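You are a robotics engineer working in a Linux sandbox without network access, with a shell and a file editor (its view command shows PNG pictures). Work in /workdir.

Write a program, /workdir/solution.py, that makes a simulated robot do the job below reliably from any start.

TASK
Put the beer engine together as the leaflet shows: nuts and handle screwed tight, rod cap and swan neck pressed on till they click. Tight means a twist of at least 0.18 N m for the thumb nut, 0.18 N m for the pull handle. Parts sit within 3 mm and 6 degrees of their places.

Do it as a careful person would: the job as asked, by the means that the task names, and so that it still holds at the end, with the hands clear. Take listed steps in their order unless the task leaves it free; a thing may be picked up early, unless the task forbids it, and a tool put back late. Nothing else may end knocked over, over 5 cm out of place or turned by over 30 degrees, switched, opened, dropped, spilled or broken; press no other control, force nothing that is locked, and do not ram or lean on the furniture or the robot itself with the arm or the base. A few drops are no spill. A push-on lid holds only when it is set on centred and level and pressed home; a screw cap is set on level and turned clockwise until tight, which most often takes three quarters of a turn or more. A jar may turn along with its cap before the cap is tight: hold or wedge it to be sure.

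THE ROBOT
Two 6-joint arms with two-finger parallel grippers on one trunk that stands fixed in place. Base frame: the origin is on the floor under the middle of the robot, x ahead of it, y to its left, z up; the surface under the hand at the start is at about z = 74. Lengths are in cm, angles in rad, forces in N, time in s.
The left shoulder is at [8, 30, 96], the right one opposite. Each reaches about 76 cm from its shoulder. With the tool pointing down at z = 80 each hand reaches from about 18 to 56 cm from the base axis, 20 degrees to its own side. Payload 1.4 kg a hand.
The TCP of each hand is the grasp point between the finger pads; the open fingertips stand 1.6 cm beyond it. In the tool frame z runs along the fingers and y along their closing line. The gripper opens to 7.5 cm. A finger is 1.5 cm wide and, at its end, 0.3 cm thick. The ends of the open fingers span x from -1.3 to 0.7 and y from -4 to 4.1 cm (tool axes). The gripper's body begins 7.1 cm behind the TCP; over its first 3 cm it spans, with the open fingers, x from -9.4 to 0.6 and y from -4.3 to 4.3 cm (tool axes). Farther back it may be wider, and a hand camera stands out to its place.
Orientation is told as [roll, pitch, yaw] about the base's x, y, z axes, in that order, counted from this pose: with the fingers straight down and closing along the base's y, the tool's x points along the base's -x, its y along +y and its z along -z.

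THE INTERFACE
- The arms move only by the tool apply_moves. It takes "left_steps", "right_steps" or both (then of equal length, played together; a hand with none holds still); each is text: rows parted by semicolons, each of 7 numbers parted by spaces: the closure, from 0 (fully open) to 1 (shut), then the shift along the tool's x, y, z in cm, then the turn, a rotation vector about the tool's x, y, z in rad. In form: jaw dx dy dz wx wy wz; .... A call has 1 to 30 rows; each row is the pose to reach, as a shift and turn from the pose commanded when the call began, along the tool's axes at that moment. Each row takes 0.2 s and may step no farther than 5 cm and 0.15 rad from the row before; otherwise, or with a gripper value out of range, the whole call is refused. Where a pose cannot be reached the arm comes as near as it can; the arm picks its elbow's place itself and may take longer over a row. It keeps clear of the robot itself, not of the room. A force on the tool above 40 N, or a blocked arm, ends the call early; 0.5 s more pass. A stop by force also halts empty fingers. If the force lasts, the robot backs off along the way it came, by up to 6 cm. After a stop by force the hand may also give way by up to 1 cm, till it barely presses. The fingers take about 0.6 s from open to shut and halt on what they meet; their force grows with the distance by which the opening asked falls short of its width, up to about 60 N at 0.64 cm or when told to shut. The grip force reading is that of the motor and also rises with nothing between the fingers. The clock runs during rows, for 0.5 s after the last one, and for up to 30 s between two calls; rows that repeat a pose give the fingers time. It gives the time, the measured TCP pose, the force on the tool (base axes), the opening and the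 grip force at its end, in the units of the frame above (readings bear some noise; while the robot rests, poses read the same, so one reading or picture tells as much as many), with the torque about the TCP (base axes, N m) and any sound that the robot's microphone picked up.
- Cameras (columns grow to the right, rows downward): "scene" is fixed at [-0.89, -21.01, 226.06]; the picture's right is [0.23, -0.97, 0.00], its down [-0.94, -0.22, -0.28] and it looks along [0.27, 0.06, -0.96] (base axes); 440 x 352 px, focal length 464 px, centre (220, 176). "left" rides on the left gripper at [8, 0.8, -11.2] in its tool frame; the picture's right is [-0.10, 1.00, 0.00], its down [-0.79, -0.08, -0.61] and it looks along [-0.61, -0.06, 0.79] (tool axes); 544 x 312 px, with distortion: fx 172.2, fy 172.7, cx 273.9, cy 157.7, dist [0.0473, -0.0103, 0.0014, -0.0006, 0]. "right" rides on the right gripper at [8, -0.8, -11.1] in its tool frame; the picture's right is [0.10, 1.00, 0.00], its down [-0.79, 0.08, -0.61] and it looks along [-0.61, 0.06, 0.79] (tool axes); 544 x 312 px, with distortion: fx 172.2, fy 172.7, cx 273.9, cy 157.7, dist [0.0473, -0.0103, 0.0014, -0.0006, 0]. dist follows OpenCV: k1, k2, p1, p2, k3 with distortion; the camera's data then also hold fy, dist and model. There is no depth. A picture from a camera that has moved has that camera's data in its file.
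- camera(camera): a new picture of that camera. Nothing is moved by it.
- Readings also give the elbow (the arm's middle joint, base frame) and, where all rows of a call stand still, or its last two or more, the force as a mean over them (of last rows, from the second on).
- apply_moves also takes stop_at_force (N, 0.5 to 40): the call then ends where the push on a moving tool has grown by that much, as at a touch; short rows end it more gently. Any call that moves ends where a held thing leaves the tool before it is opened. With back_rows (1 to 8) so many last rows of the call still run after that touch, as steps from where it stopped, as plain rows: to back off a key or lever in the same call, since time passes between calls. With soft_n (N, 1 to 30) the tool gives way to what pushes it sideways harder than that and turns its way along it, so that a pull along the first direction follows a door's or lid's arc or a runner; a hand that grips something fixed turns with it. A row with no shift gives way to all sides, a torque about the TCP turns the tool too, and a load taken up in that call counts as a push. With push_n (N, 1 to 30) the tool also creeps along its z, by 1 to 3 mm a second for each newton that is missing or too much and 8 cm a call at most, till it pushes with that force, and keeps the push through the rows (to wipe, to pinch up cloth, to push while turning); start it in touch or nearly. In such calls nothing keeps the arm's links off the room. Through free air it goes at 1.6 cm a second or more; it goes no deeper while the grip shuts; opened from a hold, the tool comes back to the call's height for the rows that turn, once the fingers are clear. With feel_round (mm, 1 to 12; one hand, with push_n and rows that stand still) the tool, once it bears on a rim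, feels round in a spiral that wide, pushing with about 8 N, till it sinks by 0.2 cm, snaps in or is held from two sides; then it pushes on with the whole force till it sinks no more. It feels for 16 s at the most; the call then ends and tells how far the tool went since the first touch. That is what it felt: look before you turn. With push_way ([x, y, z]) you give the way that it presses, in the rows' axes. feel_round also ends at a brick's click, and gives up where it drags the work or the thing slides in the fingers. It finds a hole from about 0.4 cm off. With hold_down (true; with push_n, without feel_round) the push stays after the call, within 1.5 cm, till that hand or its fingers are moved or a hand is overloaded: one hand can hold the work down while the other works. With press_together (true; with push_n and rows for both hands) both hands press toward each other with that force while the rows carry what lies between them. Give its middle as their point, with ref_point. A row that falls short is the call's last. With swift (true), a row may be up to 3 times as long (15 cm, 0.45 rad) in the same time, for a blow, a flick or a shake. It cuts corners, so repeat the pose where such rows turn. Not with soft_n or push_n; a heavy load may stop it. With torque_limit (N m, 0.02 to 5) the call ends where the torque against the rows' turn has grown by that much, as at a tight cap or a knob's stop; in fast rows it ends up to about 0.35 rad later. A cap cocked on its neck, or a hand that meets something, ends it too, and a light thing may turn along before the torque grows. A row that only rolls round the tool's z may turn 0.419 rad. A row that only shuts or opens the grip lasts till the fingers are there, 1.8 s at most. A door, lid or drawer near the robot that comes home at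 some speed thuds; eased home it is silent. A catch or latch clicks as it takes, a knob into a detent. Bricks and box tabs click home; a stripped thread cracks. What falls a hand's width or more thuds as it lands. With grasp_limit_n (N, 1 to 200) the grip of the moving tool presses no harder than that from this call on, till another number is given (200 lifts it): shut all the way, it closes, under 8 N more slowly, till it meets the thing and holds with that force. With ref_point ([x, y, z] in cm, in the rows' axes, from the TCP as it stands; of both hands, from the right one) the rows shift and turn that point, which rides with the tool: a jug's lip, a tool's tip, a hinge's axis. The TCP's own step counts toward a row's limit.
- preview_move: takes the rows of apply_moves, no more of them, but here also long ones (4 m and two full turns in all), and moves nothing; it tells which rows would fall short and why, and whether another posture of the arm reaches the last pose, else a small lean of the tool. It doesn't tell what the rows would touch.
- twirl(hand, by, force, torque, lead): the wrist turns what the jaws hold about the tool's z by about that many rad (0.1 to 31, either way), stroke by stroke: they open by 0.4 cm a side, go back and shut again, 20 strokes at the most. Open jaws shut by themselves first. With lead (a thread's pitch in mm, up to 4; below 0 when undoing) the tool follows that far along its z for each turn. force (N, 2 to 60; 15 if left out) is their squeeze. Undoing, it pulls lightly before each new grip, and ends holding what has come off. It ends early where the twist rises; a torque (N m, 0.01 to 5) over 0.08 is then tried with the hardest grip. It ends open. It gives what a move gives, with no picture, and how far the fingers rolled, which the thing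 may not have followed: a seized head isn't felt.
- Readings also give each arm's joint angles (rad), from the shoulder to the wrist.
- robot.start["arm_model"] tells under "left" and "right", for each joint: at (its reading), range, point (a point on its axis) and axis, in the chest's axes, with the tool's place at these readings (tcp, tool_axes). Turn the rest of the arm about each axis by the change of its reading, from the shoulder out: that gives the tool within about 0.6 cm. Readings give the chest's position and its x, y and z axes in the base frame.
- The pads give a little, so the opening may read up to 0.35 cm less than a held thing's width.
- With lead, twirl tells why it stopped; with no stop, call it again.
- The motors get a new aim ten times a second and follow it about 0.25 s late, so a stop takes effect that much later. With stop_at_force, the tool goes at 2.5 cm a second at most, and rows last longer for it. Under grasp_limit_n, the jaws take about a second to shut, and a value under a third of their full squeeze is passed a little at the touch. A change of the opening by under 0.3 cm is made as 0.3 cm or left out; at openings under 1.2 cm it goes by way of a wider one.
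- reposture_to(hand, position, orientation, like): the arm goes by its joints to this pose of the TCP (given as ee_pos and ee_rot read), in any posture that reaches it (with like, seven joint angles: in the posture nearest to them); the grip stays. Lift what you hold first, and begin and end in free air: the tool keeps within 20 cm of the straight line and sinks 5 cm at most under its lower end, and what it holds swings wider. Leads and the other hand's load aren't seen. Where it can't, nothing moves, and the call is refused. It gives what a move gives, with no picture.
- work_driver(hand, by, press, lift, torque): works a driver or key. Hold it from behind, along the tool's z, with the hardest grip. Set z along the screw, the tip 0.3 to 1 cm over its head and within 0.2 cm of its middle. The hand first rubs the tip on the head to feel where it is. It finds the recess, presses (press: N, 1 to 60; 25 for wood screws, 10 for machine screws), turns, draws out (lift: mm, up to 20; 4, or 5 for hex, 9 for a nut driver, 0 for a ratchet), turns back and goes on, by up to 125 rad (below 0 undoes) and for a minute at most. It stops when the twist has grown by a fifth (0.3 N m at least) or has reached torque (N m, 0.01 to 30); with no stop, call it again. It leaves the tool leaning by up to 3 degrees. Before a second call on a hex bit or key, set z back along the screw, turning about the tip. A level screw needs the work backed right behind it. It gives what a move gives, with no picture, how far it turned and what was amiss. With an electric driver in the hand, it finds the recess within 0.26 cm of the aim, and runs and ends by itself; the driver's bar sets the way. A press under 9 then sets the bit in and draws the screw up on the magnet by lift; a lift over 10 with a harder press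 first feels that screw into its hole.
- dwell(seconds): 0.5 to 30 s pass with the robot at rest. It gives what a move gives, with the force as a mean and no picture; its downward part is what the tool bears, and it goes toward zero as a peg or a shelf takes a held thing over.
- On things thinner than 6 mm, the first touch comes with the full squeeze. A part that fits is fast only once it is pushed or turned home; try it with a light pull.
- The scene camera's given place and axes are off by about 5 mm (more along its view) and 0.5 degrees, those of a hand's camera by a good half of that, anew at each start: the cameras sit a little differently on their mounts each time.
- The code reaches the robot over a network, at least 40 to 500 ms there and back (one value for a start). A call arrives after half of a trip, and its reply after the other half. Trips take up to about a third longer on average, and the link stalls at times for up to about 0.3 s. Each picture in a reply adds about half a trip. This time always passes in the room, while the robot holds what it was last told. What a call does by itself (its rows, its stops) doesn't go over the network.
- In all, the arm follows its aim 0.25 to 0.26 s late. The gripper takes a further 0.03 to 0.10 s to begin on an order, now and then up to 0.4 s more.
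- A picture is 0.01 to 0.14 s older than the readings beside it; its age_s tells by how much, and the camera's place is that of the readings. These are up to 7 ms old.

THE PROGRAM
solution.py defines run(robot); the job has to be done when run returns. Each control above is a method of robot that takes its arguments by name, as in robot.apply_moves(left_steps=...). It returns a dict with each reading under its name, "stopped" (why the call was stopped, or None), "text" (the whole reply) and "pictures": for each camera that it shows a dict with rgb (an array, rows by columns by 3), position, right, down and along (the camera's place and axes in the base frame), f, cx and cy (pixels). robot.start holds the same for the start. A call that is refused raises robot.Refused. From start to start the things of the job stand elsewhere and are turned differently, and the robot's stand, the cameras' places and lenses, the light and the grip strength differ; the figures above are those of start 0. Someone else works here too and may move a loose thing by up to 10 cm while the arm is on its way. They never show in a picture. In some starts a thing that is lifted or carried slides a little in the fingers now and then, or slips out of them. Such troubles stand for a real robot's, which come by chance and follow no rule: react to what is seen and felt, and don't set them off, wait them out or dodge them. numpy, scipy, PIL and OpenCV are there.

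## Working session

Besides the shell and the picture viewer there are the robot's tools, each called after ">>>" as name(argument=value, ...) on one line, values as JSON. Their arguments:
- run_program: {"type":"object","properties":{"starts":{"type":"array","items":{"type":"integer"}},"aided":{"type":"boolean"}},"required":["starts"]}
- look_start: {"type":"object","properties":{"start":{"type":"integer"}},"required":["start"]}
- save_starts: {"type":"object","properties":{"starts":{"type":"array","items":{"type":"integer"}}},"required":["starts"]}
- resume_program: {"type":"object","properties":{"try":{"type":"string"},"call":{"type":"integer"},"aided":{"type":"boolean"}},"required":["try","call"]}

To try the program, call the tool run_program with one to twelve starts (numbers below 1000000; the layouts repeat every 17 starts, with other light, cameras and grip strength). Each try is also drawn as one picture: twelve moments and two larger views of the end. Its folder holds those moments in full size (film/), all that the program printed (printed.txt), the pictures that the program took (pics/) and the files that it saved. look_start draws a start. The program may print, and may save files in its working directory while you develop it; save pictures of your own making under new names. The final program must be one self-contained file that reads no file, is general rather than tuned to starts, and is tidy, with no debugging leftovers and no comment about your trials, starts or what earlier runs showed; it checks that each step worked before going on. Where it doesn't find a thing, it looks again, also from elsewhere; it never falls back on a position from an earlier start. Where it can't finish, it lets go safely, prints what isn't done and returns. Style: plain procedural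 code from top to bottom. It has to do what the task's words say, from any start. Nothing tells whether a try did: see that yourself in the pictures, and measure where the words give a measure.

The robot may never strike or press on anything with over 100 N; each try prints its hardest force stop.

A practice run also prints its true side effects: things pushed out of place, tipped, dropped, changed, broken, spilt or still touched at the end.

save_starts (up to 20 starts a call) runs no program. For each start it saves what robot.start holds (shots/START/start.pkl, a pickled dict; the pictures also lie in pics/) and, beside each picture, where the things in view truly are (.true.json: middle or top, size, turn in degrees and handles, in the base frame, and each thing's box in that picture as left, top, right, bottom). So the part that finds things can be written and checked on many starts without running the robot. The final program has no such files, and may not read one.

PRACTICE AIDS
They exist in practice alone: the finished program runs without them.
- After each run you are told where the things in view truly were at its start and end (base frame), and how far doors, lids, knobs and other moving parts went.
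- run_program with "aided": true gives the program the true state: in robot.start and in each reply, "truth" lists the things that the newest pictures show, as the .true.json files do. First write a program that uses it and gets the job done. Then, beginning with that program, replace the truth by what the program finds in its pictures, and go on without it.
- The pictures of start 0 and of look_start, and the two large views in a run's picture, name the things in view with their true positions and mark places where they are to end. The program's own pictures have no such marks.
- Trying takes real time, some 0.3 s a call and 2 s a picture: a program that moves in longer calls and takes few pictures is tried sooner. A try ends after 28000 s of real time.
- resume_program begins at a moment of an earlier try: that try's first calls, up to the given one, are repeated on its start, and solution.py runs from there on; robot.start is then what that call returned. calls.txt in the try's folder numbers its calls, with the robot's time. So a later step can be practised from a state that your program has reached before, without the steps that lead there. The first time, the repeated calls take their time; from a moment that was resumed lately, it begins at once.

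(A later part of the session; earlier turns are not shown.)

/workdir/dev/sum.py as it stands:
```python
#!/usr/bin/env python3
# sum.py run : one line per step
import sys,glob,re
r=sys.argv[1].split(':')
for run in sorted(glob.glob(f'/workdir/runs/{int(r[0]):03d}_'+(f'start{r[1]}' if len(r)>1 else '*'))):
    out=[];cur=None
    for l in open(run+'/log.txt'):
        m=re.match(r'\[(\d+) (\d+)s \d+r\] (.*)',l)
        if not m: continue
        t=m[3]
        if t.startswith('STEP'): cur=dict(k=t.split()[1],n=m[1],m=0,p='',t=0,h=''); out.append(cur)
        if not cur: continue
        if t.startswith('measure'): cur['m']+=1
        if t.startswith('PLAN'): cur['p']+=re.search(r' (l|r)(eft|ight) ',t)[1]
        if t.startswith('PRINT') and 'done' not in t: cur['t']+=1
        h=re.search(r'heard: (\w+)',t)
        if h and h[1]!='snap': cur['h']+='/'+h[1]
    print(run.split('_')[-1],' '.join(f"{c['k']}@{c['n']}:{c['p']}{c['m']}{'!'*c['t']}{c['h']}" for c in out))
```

>>> run_program(starts=[43,54,55,56,57,59,60,61,62,65,66,67], aided=true)

```text
start 43: the program ran to its end; ended at 2609 s after 1574 calls; force stops 0; side effects: be handle on the floor; picture: runs/054_start43/film.png
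truly, at the start (base frame, cm): inlet poppet middle [41.8, 34.7, 75.3], turned 56.0 degrees; sealing ring middle [54.5, -23.8, 77.0], turned -109.0 degrees; pump cylinder middle [45.7, 47.1, 77.7], turned -100.0 degrees; piston middle [35.9, 24.6, 80.0], turned -174.0 degrees; cylinder head middle [34.4, -21.4, 75.3], turned 64.0 degrees; gland bush middle [52.2, 8.4, 75.1], turned -81.0 degrees; rocker arm middle [32.6, -36.9, 76.6], turned 105.0 degrees; pivot pin middle [50.8, -31.0, 76.8], turned -109.0 degrees; drip catcher middle [44.6, 11.4, 75.0], turned 104.0 degrees; pump clip middle [61.0, -53.8, 78.2], turned -145.0 degrees; thumb nut middle [75.2, -20.8, 74.8], turned -41.0 degrees; thumb nut middle [47.8, -10.6, 74.8], turned -122.0 degrees; rod cap middle [39.2, 1.9, 74.9], turned -37.0 degrees; swan neck middle [63.2, 30.1, 82.6], turned -85.0 degrees; pull handle middle [51.9, -37.7, 85.5], turned -109.0 degrees; parts block middle [59.0, 32.8, 75.0], turned -85.0 degrees
truly, at the end (base frame, cm): sealing ring middle [62.0, -2.6, 76.4], turned -159.0 degrees; pump cylinder middle [62.0, -2.6, 80.4], turned 172.0 degrees; piston middle [62.0, -2.6, 83.8], turned 96.0 degrees; cylinder head middle [62.0, -1.0, 85.0], turned -91.0 degrees; gland bush middle [62.1, -2.6, 85.5], turned -95.0 degrees; rocker arm middle [62.0, -7.3, 90.2], turned -91.0 degrees; pivot pin middle [60.3, -11.0, 88.8], turned -77.0 degrees; drip catcher middle [61.9, 8.7, 77.2], turned 90.0 degrees; pump clip middle [60.9, -11.0, 94.2], turned -91.0 degrees; thumb nut middle [57.7, -2.5, 86.2], turned 40.0 degrees; thumb nut middle [66.3, -2.5, 86.2], turned -75.0 degrees; rod cap middle [62.1, -2.6, 89.6], turned -52.0 degrees; swan neck middle [62.2, 5.2, 93.0], turned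 -93.0 degrees; peg board middle [52.3, -29.9, 75.7], turned -109.0 degrees
421 thumb nut: the right arm stopped in row 3 (right hand): the held thing
1198 pull handle: the pull handle slipped out of the hand
1243 pull handle: the pull handle is not in sight
1293 pull handle: the pull handle is not in sight
1343 pull handle: the pull handle is not in sight
1392 pull handle: the pull handle is not in sight
1436 pull handle: the pull handle is not in sight
1479 pull handle: the pull handle is not in sight
1523 pull handle: the pull handle is not in sight
1573 pull handle: the pull handle is not in sight
1573 STOP the pull handle could not be fitted

start 54: the program ran to its end; ended at 2087 s after 1399 calls; force stops 0; side effects: none; picture: runs/054_start54/film.png
truly, at the start (base frame, cm): inlet poppet middle [66.4, 46.5, 75.3], turned 8.0 degrees; sealing ring middle [52.7, -18.8, 77.0], turned -66.0 degrees; pump cylinder middle [34.0, 31.7, 77.7], turned 52.0 degrees; piston middle [45.1, 13.5, 80.0], turned 145.0 degrees; cylinder head middle [37.6, -9.8, 75.3], turned 20.0 degrees; gland bush middle [43.7, 21.8, 75.1], turned 47.0 degrees; rocker arm middle [30.9, -25.8, 76.6], turned -76.0 degrees; pivot pin middle [54.8, -26.6, 76.8], turned -66.0 degrees; drip catcher middle [35.7, 48.8, 75.0], turned 172.0 degrees; pump clip middle [39.8, -35.5, 78.2], turned -48.0 degrees; thumb nut middle [46.7, 6.0, 74.8], turned 71.0 degrees; thumb nut middle [51.5, -1.8, 74.8], turned 35.0 degrees; rod cap middle [31.2, 10.2, 74.9], turned 39.0 degrees; swan neck middle [57.2, 35.9, 82.6], turned -90.0 degrees; pull handle middle [60.2, -30.9, 85.5], turned -66.0 degrees; parts block middle [53.2, 38.9, 75.0], turned -90.0 degrees
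truly, at the end (base frame, cm): sealing ring middle [62.0, 7.5, 76.4], turned -90.0 degrees; pump cylinder middle [62.0, 7.4, 80.4], turned 109.0 degrees; piston middle [62.1, 7.4, 83.8], turned 154.0 degrees; cylinder head middle [62.1, 9.0, 85.0], turned -91.0 degrees; gland bush middle [62.1, 7.4, 85.5], turned 109.0 degrees; rocker arm middle [62.1, 2.7, 90.2], turned -91.0 degrees; pivot pin middle [61.2, -1.1, 88.8], turned -90.0 degrees; drip catcher middle [61.9, 18.7, 77.2], turned 90.0 degrees; pump clip middle [61.3, -1.1, 94.2], turned -91.0 degrees; thumb nut middle [57.7, 7.5, 86.2], turned 49.0 degrees; thumb nut middle [66.3, 7.5, 86.2], turned 130.0 degrees; rod cap middle [62.1, 7.4, 89.6], turned 83.0 degrees; swan neck middle [62.0, 15.2, 93.0], turned -88.0 degrees; pull handle middle [62.0, -1.1, 100.7], turned -29.0 degrees; parts block middle [53.2, 39.0, 75.0], turned -90.0 degrees
112 inlet poppet: the inlet poppet is not where it was
1217 pull handle: the pull handle has turned in the hand
1365 pull handle: the right arm stopped in row 17 (right hand): the held th
1397 done

start 55: the program ran to its end; ended at 3279 s after 1898 calls; force stops 1, the hardest at 50 N; side effects: none; picture: runs/054_start55/film.png
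truly, at the start (base frame, cm): inlet poppet middle [66.2, 22.6, 75.3], turned -44.0 degrees; sealing ring middle [50.0, -20.0, 77.0], turned -90.0 degrees; pump cylinder middle [28.6, 51.4, 77.7], turned -72.0 degrees; piston middle [38.1, 26.1, 80.0], turned 116.0 degrees; cylinder head middle [32.8, -25.1, 75.3], turned 166.0 degrees; gland bush middle [43.8, 10.1, 75.1], turned 112.0 degrees; rocker arm middle [45.0, -47.7, 76.6], turned 151.0 degrees; pivot pin middle [48.8, -28.0, 76.8], turned -90.0 degrees; drip catcher middle [32.0, 15.9, 75.0], turned -155.0 degrees; pump clip middle [63.1, -27.4, 78.2], turned -146.0 degrees; thumb nut middle [37.5, 2.7, 74.8], turned -31.0 degrees; thumb nut middle [39.4, -6.5, 74.8], turned -7.0 degrees; rod cap middle [46.3, -12.0, 74.9], turned 35.0 degrees; swan neck middle [58.9, 40.4, 82.6], turned -71.0 degrees; pull handle middle [52.0, -34.0, 85.5], turned -90.0 degrees; peg board middle [50.0, -26.5, 75.7], turned -90.0 degrees
truly, at the end (base frame, cm): sealing ring middle [57.0, 2.5, 76.4], turned -74.0 degrees; pump cylinder middle [57.1, 2.5, 80.5], turned -70.0 degrees; piston middle [57.1, 2.4, 83.8], turned 43.0 degrees; cylinder head middle [57.1, 3.9, 85.0], turned -90.0 degrees; gland bush middle [57.1, 2.4, 85.5], turned 108.0 degrees; rocker arm middle [57.1, -2.2, 90.2], turned -91.0 degrees; pivot pin middle [56.3, -6.0, 88.8], turned -90.0 degrees; drip catcher middle [57.1, 13.7, 77.2], turned -90.0 degrees; pump clip middle [56.3, -6.0, 94.2], turned -92.0 degrees; thumb nut middle [52.7, 2.5, 86.2], turned -119.0 degrees; thumb nut middle [61.3, 2.5, 86.2], turned 129.0 degrees; rod cap middle [57.1, 2.4, 89.6], turned 39.0 degrees; swan neck middle [57.0, 10.2, 93.0], turned -89.0 degrees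; pull handle middle [57.0, -6.0, 100.7], turned -34.0 degrees; peg board middle [50.1, -26.5, 75.7], turned -90.0 degrees; parts block middle [54.1, 42.0, 75.0], turned -71.0 degrees
242 sealing ring: the sealing ring does not find its way in
412 sealing ring: the sealing ring does not find its way in
420 sealing ring: the left arm stopped in row 1 (left hand): the force on 
543 pump cylinder: the pump cylinder is not where it was
1239 rod cap: the rod cap is not where it was
1637 swan neck: the swan neck points past the drip catcher
1896 done

start 56: the program ran to its end; ended at 2572 s after 1485 calls; force stops 0; side effects: none; picture: runs/054_start56/film.png
truly, at the start (base frame, cm): inlet poppet middle [34.6, 32.0, 75.3], turned -150.0 degrees; sealing ring middle [53.2, -22.8, 77.0], turned -83.0 degrees; pump cylinder middle [45.4, 48.0, 77.7], turned 94.0 degrees; piston middle [45.9, 37.2, 80.0], turned 25.0 degrees; cylinder head middle [33.9, -25.6, 75.3], turned -54.0 degrees; gland bush middle [52.0, 0.1, 75.1], turned -137.0 degrees; rocker arm middle [35.0, -41.5, 76.6], turned 103.0 degrees; pivot pin middle [53.1, -30.9, 76.8], turned -83.0 degrees; drip catcher middle [41.9, 9.8, 75.0], turned -145.0 degrees; pump clip middle [63.4, -49.1, 78.2], turned 178.0 degrees; thumb nut middle [50.3, 18.5, 74.8], turned 160.0 degrees; thumb nut middle [48.7, -5.1, 74.8], turned -178.0 degrees; rod cap middle [34.9, -2.0, 74.9], turned 148.0 degrees; swan neck middle [64.9, 29.4, 82.6], turned -108.0 degrees; pull handle middle [57.0, -36.4, 85.5], turned -83.0 degrees; parts block middle [62.1, 33.6, 75.0], turned -108.0 degrees
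truly, at the end (base frame, cm): sealing ring middle [62.0, -2.6, 76.4], turned -87.0 degrees; pump cylinder middle [62.0, -2.6, 80.4], turned 87.0 degrees; piston middle [62.1, -2.5, 83.8], turned -115.0 degrees; cylinder head middle [62.0, -1.0, 85.0], turned -90.0 degrees; gland bush middle [62.1, -2.5, 85.5], turned -161.0 degrees; rocker arm middle [62.1, -7.2, 90.2], turned -91.0 degrees; pivot pin middle [61.3, -10.9, 88.8], turned -90.0 degrees; drip catcher middle [62.0, 8.7, 77.2], turned 90.0 degrees; pump clip middle [61.3, -10.9, 94.2], turned -91.0 degrees; thumb nut middle [57.7, -2.5, 86.2], turned 93.0 degrees; thumb nut middle [66.3, -2.5, 86.2], turned -162.0 degrees; rod cap middle [62.1, -2.5, 89.6], turned 100.0 degrees; swan neck middle [62.0, 5.2, 93.0], turned -90.0 degrees; pull handle middle [62.0, -10.9, 100.7], turned -39.0 degrees; peg board middle [54.2, -29.3, 75.7], turned -82.0 degrees
152 pump cylinder: the hand shut to 0.0 cm on the pump cylinder
1148 swan neck: the swan neck does not find its way in
1244 swan neck: the swan neck points past the drip catcher
1483 done

start 57: the program ran to its end; ended at 1610 s after 965 calls; force stops 11, the hardest at 73 N; side effects: be drip is still touched; picture: runs/054_start57/film.png
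truly, at the start (base frame, cm): inlet poppet middle [65.1, 40.8, 75.3], turned 28.0 degrees; sealing ring middle [52.4, -19.3, 77.0], turned -55.0 degrees; pump cylinder middle [36.1, 49.0, 77.7], turned -24.0 degrees; piston middle [28.8, 26.4, 80.0], turned 87.0 degrees; cylinder head middle [32.9, -6.9, 75.3], turned 49.0 degrees; gland bush middle [67.7, 34.6, 75.1], turned 156.0 degrees; rocker arm middle [34.2, -34.6, 76.6], turned -40.0 degrees; pivot pin middle [56.0, -26.6, 76.8], turned -55.0 degrees; drip catcher middle [39.1, 21.5, 75.0], turned 24.0 degrees; pump clip middle [29.8, -21.8, 78.2], turned 9.0 degrees; thumb nut middle [48.0, 11.8, 74.8], turned 3.0 degrees; thumb nut middle [46.8, -4.0, 74.8], turned 9.0 degrees; rod cap middle [30.3, 35.9, 74.9], turned -85.0 degrees; swan neck middle [54.3, 39.1, 82.6], turned -92.0 degrees; pull handle middle [62.1, -29.6, 85.5], turned -55.0 degrees; peg board middle [56.2, -24.6, 75.7], turned -55.0 degrees
truly, at the end (base frame, cm): sealing ring middle [57.0, 7.5, 76.4], turned -68.0 degrees; pump cylinder middle [57.0, 7.4, 80.4], turned -20.0 degrees; piston middle [57.1, 7.4, 83.8], turned 126.0 degrees; cylinder head middle [57.0, 8.9, 85.0], turned -90.0 degrees; gland bush middle [57.1, 7.4, 85.7], turned 103.0 degrees; rocker arm middle [57.1, 2.7, 90.2], turned -90.0 degrees; pivot pin middle [56.3, -1.0, 88.8], turned -90.0 degrees; drip catcher middle [25.6, 39.4, 104.3], turned 20.0 degrees; pump clip middle [29.8, -21.8, 78.2], turned 9.0 degrees; thumb nut middle [61.3, 7.5, 86.2], turned 62.0 degrees; thumb nut middle [52.7, 7.5, 86.2], turned 15.0 degrees; rod cap middle [57.1, 7.4, 89.6], turned -108.0 degrees; swan neck middle [54.3, 39.1, 82.6], turned -92.0 degrees; pull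 handle middle [62.1, -29.6, 85.5], turned -55.0 degrees; parts block middle [50.4, 42.3, 75.0], turned -92.0 degrees
649 gland bush: the gland bush does not go home
902 drip catcher: the drip catcher has turned in the hand
934 drip catcher: the drip catcher has turned in the hand
938 drip catcher: the left arm stopped in row 1 (left hand): the force on 
942 drip catcher: the left arm stopped in row 2 (left hand): the force on 
945 drip catcher: the left arm stopped in row 1 (left hand): the force on 
948 drip catcher: the left arm stopped in row 1 (left hand): the force on 
953 drip catcher: the left arm stopped in row 3 (left hand): the force on 
956 drip catcher: the left arm stopped in row 1 (left hand): the force on 
959 drip catcher: the left arm stopped in row 1 (left hand): the force on 
959 STOP the drip catcher could not be fitted
964 clearing the hands: the left arm stopped in row 3 (left hand): the for

start 59: the program ran to its end; ended at 2098 s after 1231 calls; force stops 0; side effects: none; picture: runs/054_start59/film.png
truly, at the start (base frame, cm): inlet poppet middle [41.2, 31.5, 75.3], turned -63.0 degrees; sealing ring middle [69.8, -13.8, 77.0], turned -104.0 degrees; pump cylinder middle [39.3, 54.7, 77.7], turned -103.0 degrees; piston middle [37.8, 38.0, 80.0], turned -56.0 degrees; cylinder head middle [35.7, -5.7, 75.3], turned 20.0 degrees; gland bush middle [49.1, 27.3, 75.1], turned -81.0 degrees; rocker arm middle [49.6, -39.3, 76.6], turned 94.0 degrees; pivot pin middle [66.7, -21.3, 76.8], turned -104.0 degrees; drip catcher middle [45.6, 16.7, 75.0], turned -52.0 degrees; pump clip middle [49.6, -22.6, 78.2], turned -96.0 degrees; thumb nut middle [32.0, 7.4, 74.8], turned 165.0 degrees; thumb nut middle [34.5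, 16.6, 74.8], turned 49.0 degrees; rod cap middle [30.8, 30.9, 74.9], turned -82.0 degrees; swan neck middle [67.0, 41.1, 82.6], turned -91.0 degrees; pull handle middle [68.3, -27.9, 85.5], turned -104.0 degrees; peg board middle [68.2, -20.1, 75.7], turned -104.0 degrees
truly, at the end (base frame, cm): sealing ring middle [62.0, 7.6, 76.4], turned -70.0 degrees; pump cylinder middle [62.0, 7.4, 80.4], turned -117.0 degrees; piston middle [62.1, 7.4, 83.8], turned -148.0 degrees; cylinder head middle [62.0, 8.9, 85.0], turned -90.0 degrees; gland bush middle [62.1, 7.4, 85.5], turned -20.0 degrees; rocker arm middle [62.1, 2.8, 90.2], turned -91.0 degrees; pivot pin middle [61.3, -1.0, 88.8], turned -90.0 degrees; drip catcher middle [62.0, 18.7, 77.2], turned -91.0 degrees; pump clip middle [61.3, -1.0, 94.2], turned -91.0 degrees; thumb nut middle [57.7, 7.5, 86.2], turned -136.0 degrees; thumb nut middle [66.3, 7.5, 86.2], turned -177.0 degrees; rod cap middle [62.1, 7.4, 89.6], turned 178.0 degrees; swan neck middle [62.1, 15.2, 93.0], turned -91.0 degrees; pull handle middle [62.0, -1.0, 100.7], turned -70.0 degrees
873 swan neck: the swan neck is not where it was
1025 swan neck: the swan neck points past the drip catcher
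1229 done

start 60: the program ran to its end; ended at 2536 s after 1531 calls; force stops 0; side effects: none; picture: runs/054_start60/film.png
truly, at the start (base frame, cm): inlet poppet middle [41.8, 34.7, 75.3], turned 56.0 degrees; sealing ring middle [54.5, -23.8, 77.0], turned -109.0 degrees; pump cylinder middle [45.7, 47.1, 77.7], turned -100.0 degrees; piston middle [35.9, 24.6, 80.0], turned -174.0 degrees; cylinder head middle [34.4, -21.4, 75.3], turned 64.0 degrees; gland bush middle [52.2, 8.4, 75.1], turned -81.0 degrees; rocker arm middle [32.6, -36.9, 76.6], turned 105.0 degrees; pivot pin middle [50.8, -31.0, 76.8], turned -109.0 degrees; drip catcher middle [44.6, 11.4, 75.0], turned 104.0 degrees; pump clip middle [61.0, -53.8, 78.2], turned -145.0 degrees; thumb nut middle [75.2, -20.8, 74.8], turned -41.0 degrees; thumb nut middle [47.8, -10.6, 74.8], turned -122.0 degrees; rod cap middle [39.2, 1.9, 74.9], turned -37.0 degrees; swan neck middle [63.2, 30.1, 82.6], turned -85.0 degrees; pull handle middle [51.9, -37.7, 85.5], turned -109.0 degrees; parts block middle [59.0, 32.8, 75.0], turned -85.0 degrees
truly, at the end (base frame, cm): sealing ring middle [62.0, -2.6, 76.4], turned -161.0 degrees; pump cylinder middle [62.0, -2.5, 80.4], turned -105.0 degrees; piston middle [62.1, -2.5, 83.8], turned 100.0 degrees; cylinder head middle [62.1, -1.0, 85.0], turned -91.0 degrees; gland bush middle [62.1, -2.5, 85.5], turned -46.0 degrees; rocker arm middle [62.1, -7.2, 90.2], turned -92.0 degrees; pivot pin middle [61.3, -10.9, 88.8], turned -89.0 degrees; drip catcher middle [62.0, 8.7, 77.2], turned 90.0 degrees; pump clip middle [61.3, -10.9, 94.2], turned -92.0 degrees; thumb nut middle [57.7, -2.5, 86.2], turned -37.0 degrees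; thumb nut middle [66.3, -2.5, 86.2], turned -110.0 degrees; rod cap middle [62.2, -2.5, 89.6], turned -91.0 degrees; swan neck middle [62.1, 5.2, 93.0], turned -90.0 degrees; pull handle middle [62.0, -10.9, 100.7], turned -93.0 degrees; peg board middle [52.5, -30.0, 75.7], turned -109.0 degrees
883 drip catcher: the hand shut to 0.04 cm on the drip catcher
1143 swan neck: the swan neck does not find its way in
1258 swan neck: the swan neck points past the drip catcher
1529 done

start 61: the program ran to its end; ended at 1669 s after 1041 calls; force stops 9, the hardest at 63 N; side effects: be drip is still touched; picture: runs/054_start61/film.png
truly, at the start (base frame, cm): inlet poppet middle [32.8, 37.0, 75.3], turned -163.0 degrees; sealing ring middle [50.1, -18.8, 77.0], turned -89.0 degrees; pump cylinder middle [50.3, 55.2, 77.7], turned 121.0 degrees; piston middle [29.2, 50.8, 80.0], turned -133.0 degrees; cylinder head middle [40.0, -0.2, 75.3], turned 104.0 degrees; gland bush middle [40.7, 20.2, 75.1], turned -178.0 degrees; rocker arm middle [76.8, -21.1, 76.6], turned 105.0 degrees; pivot pin middle [49.0, -26.8, 76.8], turned -89.0 degrees; drip catcher middle [29.0, 20.1, 75.0], turned 92.0 degrees; pump clip middle [31.0, -40.0, 78.2], turned -123.0 degrees; thumb nut middle [31.8, -17.5, 74.8], turned 23.0 degrees; thumb nut middle [44.9, -9.8, 74.8], turned 87.0 degrees; rod cap middle [32.7, -22.9, 74.9], turned 39.0 degrees; swan neck middle [49.9, 32.0, 82.6], turned -106.0 degrees; pull handle middle [52.3, -32.8, 85.5], turned -89.0 degrees; peg board middle [50.2, -25.3, 75.7], turned -89.0 degrees
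truly, at the end (base frame, cm): sealing ring middle [57.0, 2.5, 76.4], turned -93.0 degrees; pump cylinder middle [57.0, 2.4, 80.4], turned 51.0 degrees; piston middle [57.1, 2.5, 83.8], turned 108.0 degrees; cylinder head middle [57.0, 3.9, 85.0], turned -90.0 degrees; gland bush middle [57.1, 2.5, 85.5], turned 170.0 degrees; rocker arm middle [57.0, -2.3, 90.2], turned -90.0 degrees; pivot pin middle [56.3, -5.9, 88.8], turned -90.0 degrees; drip catcher middle [24.6, 38.3, 103.3], turned -155.0 degrees; pump clip middle [31.0, -40.0, 78.2], turned -123.0 degrees; thumb nut middle [61.3, 2.5, 86.2], turned 166.0 degrees; thumb nut middle [52.7, 2.5, 86.2], turned 112.0 degrees; rod cap middle [57.1, 2.5, 89.6], turned 81.0 degrees; swan neck middle [49.9, 32.0, 82.6], turned -106.0 degrees; pull handle middle [52.3, -32.8, 85.5], turned -89.0 degrees; parts block middle [46.9, 36.0, 75.0], turned -106.0 degrees; peg board middle [50.2, -25.3, 75.7], turned -89.0 degrees
986 drip catcher: the drip catcher does not go home
1022 drip catcher: the left arm stopped in row 1 (left hand): the force on 
1026 drip catcher: the left arm stopped in row 24 (left hand): the force on
1028 drip catcher: the left arm stopped in row 9 (left hand): the force on 
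1030 drip catcher: the left arm stopped in row 18 (left hand): the force on
1032 drip catcher: the left arm stopped in row 23 (left hand): the force on
1034 drip catcher: the left arm stopped in row 4 (left hand): the force on 
1036 drip catcher: the left arm stopped in row 3 (left hand): the force on 
1038 drip catcher: the left arm stopped in row 3 (left hand): the force on 
1038 STOP the drip catcher could not be fitted
1040 clearing the hands: the left arm stopped in row 10 (left hand): the fo

start 62: the program ran to its end; ended at 1713 s after 1054 calls; force stops 0; side effects: none; picture: runs/054_start62/film.png
truly, at the start (base frame, cm): inlet poppet middle [47.4, 39.9, 75.2], turned 163.0 degrees; sealing ring middle [49.6, -36.9, 77.0], turned -89.0 degrees; pump cylinder middle [35.6, 37.9, 77.7], turned -57.0 degrees; piston middle [45.1, 7.2, 80.0], turned 28.0 degrees; cylinder head middle [34.4, -29.7, 75.3], turned -85.0 degrees; gland bush middle [25.3, 3.8, 75.1], turned 131.0 degrees; rocker arm middle [30.2, -44.6, 76.6], turned -140.0 degrees; pivot pin middle [48.5, -44.9, 76.8], turned -89.0 degrees; drip catcher middle [34.1, -2.0, 75.0], turned -122.0 degrees; pump clip middle [75.8, -43.3, 78.2], turned -34.0 degrees; thumb nut middle [36.1, 15.5, 74.8], turned 95.0 degrees; thumb nut middle [27.2, -11.1, 74.8], turned -122.0 degrees; rod cap middle [36.4, 7.9, 74.9], turned -144.0 degrees; swan neck middle [53.0, 22.7, 82.6], turned -95.0 degrees; pull handle middle [51.8, -50.9, 85.5], turned -89.0 degrees; peg board middle [49.7, -43.4, 75.7], turned -89.0 degrees
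truly, at the end (base frame, cm): sealing ring middle [57.0, -12.6, 76.4], turned -69.0 degrees; pump cylinder middle [57.0, -12.5, 80.4], turned -37.0 degrees; piston middle [57.1, -12.5, 83.8], turned 42.0 degrees; cylinder head middle [57.0, -11.0, 85.0], turned -91.0 degrees; gland bush middle [57.1, -12.5, 85.5], turned 44.0 degrees; rocker arm middle [57.1, -17.2, 90.2], turned -91.0 degrees; pivot pin middle [56.3, -20.9, 88.8], turned -90.0 degrees; drip catcher middle [57.0, -1.3, 77.2], turned -90.0 degrees; pump clip middle [56.3, -20.9, 94.2], turned -92.0 degrees; thumb nut middle [52.7, -12.5, 86.2], turned 30.0 degrees; thumb nut middle [61.3, -12.5, 86.2], turned 174.0 degrees; rod cap middle [57.1, -12.5, 89.6], turned -160.0 degrees; swan neck middle [57.1, -4.8, 93.0], turned -90.0 degrees; pull handle middle [57.0, -20.9, 100.7], turned -40.0 degrees; peg board middle [49.8, -43.4, 75.7], turned -89.0 degrees; parts block middle [49.2, 26.2, 75.0], turned -95.0 degrees
1052 done

start 65: the program ran to its end; ended at 2154 s after 1449 calls; force stops 0; side effects: none; picture: runs/054_start65/film.png
truly, at the start (base frame, cm): inlet poppet middle [39.7, 56.8, 75.3], turned -155.0 degrees; sealing ring middle [55.0, -15.0, 77.0], turned -90.0 degrees; pump cylinder middle [41.0, 24.8, 77.7], turned -67.0 degrees; piston middle [50.3, 8.4, 80.0], turned -162.0 degrees; cylinder head middle [37.0, -16.3, 75.3], turned -76.0 degrees; gland bush middle [38.2, 44.9, 75.1], turned 177.0 degrees; rocker arm middle [37.8, -32.7, 76.6], turned 179.0 degrees; pivot pin middle [53.8, -23.0, 76.8], turned -90.0 degrees; drip catcher middle [35.9, 35.5, 75.0], turned -127.0 degrees; pump clip middle [75.4, -33.7, 78.2], turned -42.0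 degrees; thumb nut middle [35.0, 15.2, 74.8], turned -8.0 degrees; thumb nut middle [42.6, 14.9, 74.8], turned 56.0 degrees; rod cap middle [33.7, 7.3, 74.9], turned -64.0 degrees; swan neck middle [69.8, 43.5, 82.6], turned -78.0 degrees; pull handle middle [57.0, -29.0, 85.5], turned -90.0 degrees; peg board middle [55.0, -21.5, 75.7], turned -90.0 degrees
truly, at the end (base frame, cm): sealing ring middle [62.0, 7.5, 76.4], turned -90.0 degrees; pump cylinder middle [62.1, 7.5, 80.4], turned -17.0 degrees; piston middle [62.1, 7.5, 83.8], turned -133.0 degrees; cylinder head middle [62.1, 8.9, 85.0], turned -90.0 degrees; gland bush middle [62.1, 7.5, 85.5], turned 83.0 degrees; rocker arm middle [62.1, 2.7, 90.2], turned -91.0 degrees; pivot pin middle [61.3, -1.1, 88.8], turned 90.0 degrees; drip catcher middle [62.0, 18.7, 77.2], turned 89.0 degrees; pump clip middle [61.3, -1.1, 94.2], turned -92.0 degrees; thumb nut middle [66.3, 7.5, 86.2], turned -18.0 degrees; thumb nut middle [57.7, 7.5, 86.2], turned -5.0 degrees; rod cap middle [62.1, 7.5, 89.6], turned 21.0 degrees; swan neck middle [61.8, 15.2, 93.0], turned -85.0 degrees; pull handle middle [62.0, -1.1, 100.7], turned 53.0 degrees
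856 drip catcher: the drip catcher has turned in the hand
1161 pull handle: the pull handle has turned in the hand
1319 pull handle: the pull handle has turned in the hand
1447 done

start 66: the program ran to its end; ended at 1704 s after 1061 calls; force stops 0; side effects: none; picture: runs/054_start66/film.png
truly, at the start (base frame, cm): inlet poppet middle [35.0, 6.4, 75.3], turned 11.0 degrees; sealing ring middle [58.1, -39.7, 77.0], turned -89.0 degrees; pump cylinder middle [39.7, 35.0, 77.7], turned -160.0 degrees; piston middle [51.4, -13.8, 80.0], turned 10.0 degrees; cylinder head middle [36.4, -26.2, 75.3], turned -7.0 degrees; gland bush middle [65.6, 18.2, 75.1], turned -39.0 degrees; rocker arm middle [41.5, -41.6, 76.6], turned 50.0 degrees; pivot pin middle [57.1, -47.7, 76.8], turned -89.0 degrees; drip catcher middle [45.5, 2.8, 75.0], turned -173.0 degrees; pump clip middle [43.1, -61.9, 78.2], turned -67.0 degrees; thumb nut middle [31.6, -7.7, 74.8], turned 116.0 degrees; thumb nut middle [52.4, -6.8, 74.8], turned 3.0 degrees; rod cap middle [43.7, -14.4, 74.9], turned 158.0 degrees; swan neck middle [57.8, 17.7, 82.6], turned -86.0 degrees; pull handle middle [60.4, -53.7, 85.5], turned -89.0 degrees; parts block middle [53.6, 20.5, 75.0], turned -86.0 degrees
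truly, at the end (base frame, cm): sealing ring middle [62.1, -12.5, 76.4], turned -49.0 degrees; pump cylinder middle [62.0, -12.6, 80.4], turned -143.0 degrees; piston middle [62.0, -12.5, 83.8], turned 21.0 degrees; cylinder head middle [61.9, -11.1, 85.0], turned -90.0 degrees; gland bush middle [62.0, -12.5, 85.5], turned -135.0 degrees; rocker arm middle [62.0, -17.2, 90.2], turned -91.0 degrees; pivot pin middle [61.3, -21.0, 88.8], turned -89.0 degrees; drip catcher middle [61.9, -1.3, 77.2], turned 90.0 degrees; pump clip middle [61.3, -21.0, 94.2], turned -92.0 degrees; thumb nut middle [66.3, -12.5, 86.2], turned 34.0 degrees; thumb nut middle [57.7, -12.5, 86.2], turned 5.0 degrees; rod cap middle [62.1, -12.5, 89.6], turned -110.0 degrees; swan neck middle [61.9, -4.9, 93.0], turned -90.0 degrees; pull handle middle [62.0, -20.9, 100.7], turned -38.0 degrees
1059 done

start 67: the program ran to its end; ended at 2275 s after 1327 calls; force stops 0; side effects: none; picture: runs/054_start67/film.png
truly, at the start (base frame, cm): inlet poppet middle [54.3, 43.8, 75.3], turned 41.0 degrees; sealing ring middle [60.3, -38.0, 77.0], turned -98.0 degrees; pump cylinder middle [37.7, 20.8, 77.7], turned 8.0 degrees; piston middle [49.4, -8.2, 80.0], turned -15.0 degrees; cylinder head middle [38.3, -24.5, 75.3], turned 70.0 degrees; gland bush middle [32.9, 11.7, 75.1], turned -1.0 degrees; rocker arm middle [32.9, -53.8, 76.6], turned 99.0 degrees; pivot pin middle [58.0, -45.7, 76.8], turned -98.0 degrees; drip catcher middle [37.8, -5.2, 75.0], turned 114.0 degrees; pump clip middle [41.7, -54.5, 78.2], turned 73.0 degrees; thumb nut middle [52.9, -27.4, 74.8], turned 152.0 degrees; thumb nut middle [33.1, -42.6, 74.8], turned -104.0 degrees;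 rod cap middle [48.3, -17.6, 74.9], turned -97.0 degrees; swan neck middle [55.3, 15.8, 82.6], turned -96.0 degrees; pull handle middle [60.2, -52.1, 85.5], turned -98.0 degrees; parts block middle [51.7, 19.3, 75.0], turned -96.0 degrees
truly, at the end (base frame, cm): sealing ring middle [62.0, -12.5, 76.4], turned -171.0 degrees; pump cylinder middle [62.1, -12.6, 80.4], turned -47.0 degrees; piston middle [62.2, -12.5, 83.8], turned -47.0 degrees; cylinder head middle [62.1, -11.1, 85.0], turned -90.0 degrees; gland bush middle [62.1, -12.5, 85.5], turned -45.0 degrees; rocker arm middle [62.1, -17.2, 90.2], turned -92.0 degrees; pivot pin middle [61.3, -20.9, 88.8], turned -90.0 degrees; drip catcher middle [61.9, -1.4, 77.2], turned 90.0 degrees; pump clip middle [61.3, -20.9, 94.2], turned -92.0 degrees; thumb nut middle [66.3, -12.5, 86.2], turned -177.0 degrees; thumb nut middle [57.7, -12.5, 86.2], turned -28.0 degrees; rod cap middle [62.2, -12.5, 89.6], turned -88.0 degrees; swan neck middle [62.1, -4.8, 93.0], turned -92.0 degrees; pull handle middle [62.0, -20.9, 100.7], turned -57.0 degrees; parts block middle [51.6, 19.3, 75.0], turned -96.0 degrees
1020 swan neck: the swan neck points past the drip catcher
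1325 done
```

```bash
cd /workdir && python3 dev/sum.py 54 2>&1 | tail -40; cat dev/lg.py
```

```text
start43 0@71:r4 1@107:l4 2@144:l4 3@181:r8 4@249:rr9 5@324:r6 6@410:rrl6! 7@739:r10 8@808:rr6 9@869:r5 10@904:r5 11@950:l5 12@989:l17 13@1087:rr15 14@1188:r0!!!!!!!!!!/thud
start54 0@77:l3 1@108:ll5! 2@189:l5 3@228:l6 4@276:r7 5@327:l5 6@406:l5 7@624:l9 8@679:rr11 9@768:l5 10@804:r4 11@846:l5 12@884:l33 13@1046:r9 14@1100:r50!!
start55 0@76:ll82!!! 1@502:l5 2@541:ll6! 3@624:l6 4@672:l9 5@733:l6 6@808:l6 7@1114:l13 8@1188:r6 9@1233:lr6! 10@1319:r15 11@1403:l8 12@1454:ll32!/pop 13@1710:rr8 14@1778:r5
start56 0@72:l3 1@108:l4 2@143:ll5! 3@233:l5 4@278:r8 5@333:r5 6@416:l5 7@697:r11 8@761:rr6 9@823:r6 10@861:r10 11@924:l6 12@965:lr52!!/pop 13@1306:rr7 14@1375:r5
start57 0@71:l4 1@108:l4 2@142:l4 3@180:l6 4@229:rl7 5@297:l5 6@375:l5 7@570:l28! 8@726:r6 9@771:l4 10@804:r6 11@855:l16!!!!!!!!!!!
start59 0@72:rl3 1@121:l6 2@162:l5 3@200:l7 4@260:r8 5@316:l5 6@398:l5 7@572:l14 8@645:rr11 9@736:l8 10@788:r4 11@829:l5 12@868:lll15!!/pop 13@1088:r8 14@1139:r5
start60 0@72:r3 1@106:l4 2@144:l5 3@183:r4 4@227:rr9 5@301:r6 6@386:rr9 7@678:r8 8@732:rr6 9@792:r4 10@827:r6 11@873:ll6! 12@966:lr55!!/pop 13@1316:rr8 14@1386:r13
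start61 0@80:l3 1@113:l4 2@148:l6 3@194:l7 4@256:rl7 5@328:l4 6@409:r5 7@615:ll11 8@704:rl8 9@779:l5 10@815:r13 11@893:l25!!!!!!!!!!!
start62 0@71:r3 1@104:ll4 2@160:l5 3@199:r5 4@251:r8 5@305:r4 6@390:r4 7@571:r10 8@632:rr6 9@695:r5 10@731:r12 11@804:l6 12@846:r6 13@899:rr8 14@970:r6
start65 0@77:l3 1@108:l4 2@142:l5 3@182:l7 4@238:rl7 5@308:l4 6@386:l5 7@575:l10 8@638:rl7 9@706:l6 10@746:r10 11@809:l13! 12@885:l6 13@937:rl10 14@1012:rl77!!
start66 0@71:r3 1@102:l5 2@141:l6 3@184:r5 4@231:r7 5@282:r6 6@373:r5 7@530:lr15 8@626:rr6 9@687:r5 10@727:r5 11@771:l6 12@813:r7 13@872:r9 14@922:r14
start67 0@78:r3 1@112:l4 2@151:r5 3@190:r6 4@239:rr9 5@316:r6 6@406:r4 7@606:r12 8@673:rr6 9@736:r5 10@774:r17 11@868:l5 12@907:rr13!/pop 13@1129:rr7 14@1197:r5
#!/usr/bin/env python3
# lg.py run[:start] [from] [to] [all] : compact log
import sys,glob,re
r=sys.argv[1].split(':'); a=int(sys.argv[2]) if len(sys.argv)>2 else 0; b=int(sys.argv[3]) if len(sys.argv)>3 else 1e9; al=len(sys.argv)>4
for run in sorted(glob.glob(f'/workdir/runs/{int(r[0]):03d}_'+(f'start{r[1]}' if len(r)>1 else '*'))):
  print('==',run.split('/')[-1])
  for l in open(run+'/log.txt'):
    m=re.match(r'\[(\d+) (\d+)s \d+r\] (.*)',l)
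    if not m:
        if l.strip() and not l.startswith('  '): print(l.rstrip()[:150])
        continue
    n=int(m[1]); t=re.sub(r' *(force )?stops so far.*?(?=heard|$)','',m[3])
    if not a<=n<=b or t.startswith('engine seen') and 'None' not in t or t.startswith('Traceback'): continue
    if t.startswith('  .') and not al and not re.search(r'w [\d.]+ +\S',t): continue
    t=re.sub(r' yaw -?[\d.]+ \(est -?\d+\)','',t); t=re.sub(r' x \[[^\]]*\]','',t); t=re.sub(r'\] \[[\d ]+\]',']',t)
    t=re.sub(r' +',' ',t).replace('[ ','[').replace(' ]',']').replace(' 0.',' .').replace('[0.','[.').replace('-0.','-.').replace('est-true','e-t').replace('true tilt','tt').replace('scores','sc')
    t=re.sub(r'^measure [a-z ]+','m ',t); t=re.sub(r'^(sight|load) [a-z ]+score',r'\1',t)
    t=re.sub(r'\(the readings.*|; the commanded pose.*?one|stopped in row.*?hand\):|\| sup.*','',t) if not al else t
    if not al and (t.startswith('sight') or t.startswith(' own') or t.startswith('rank')): continue
    print(n,t[:150])
```

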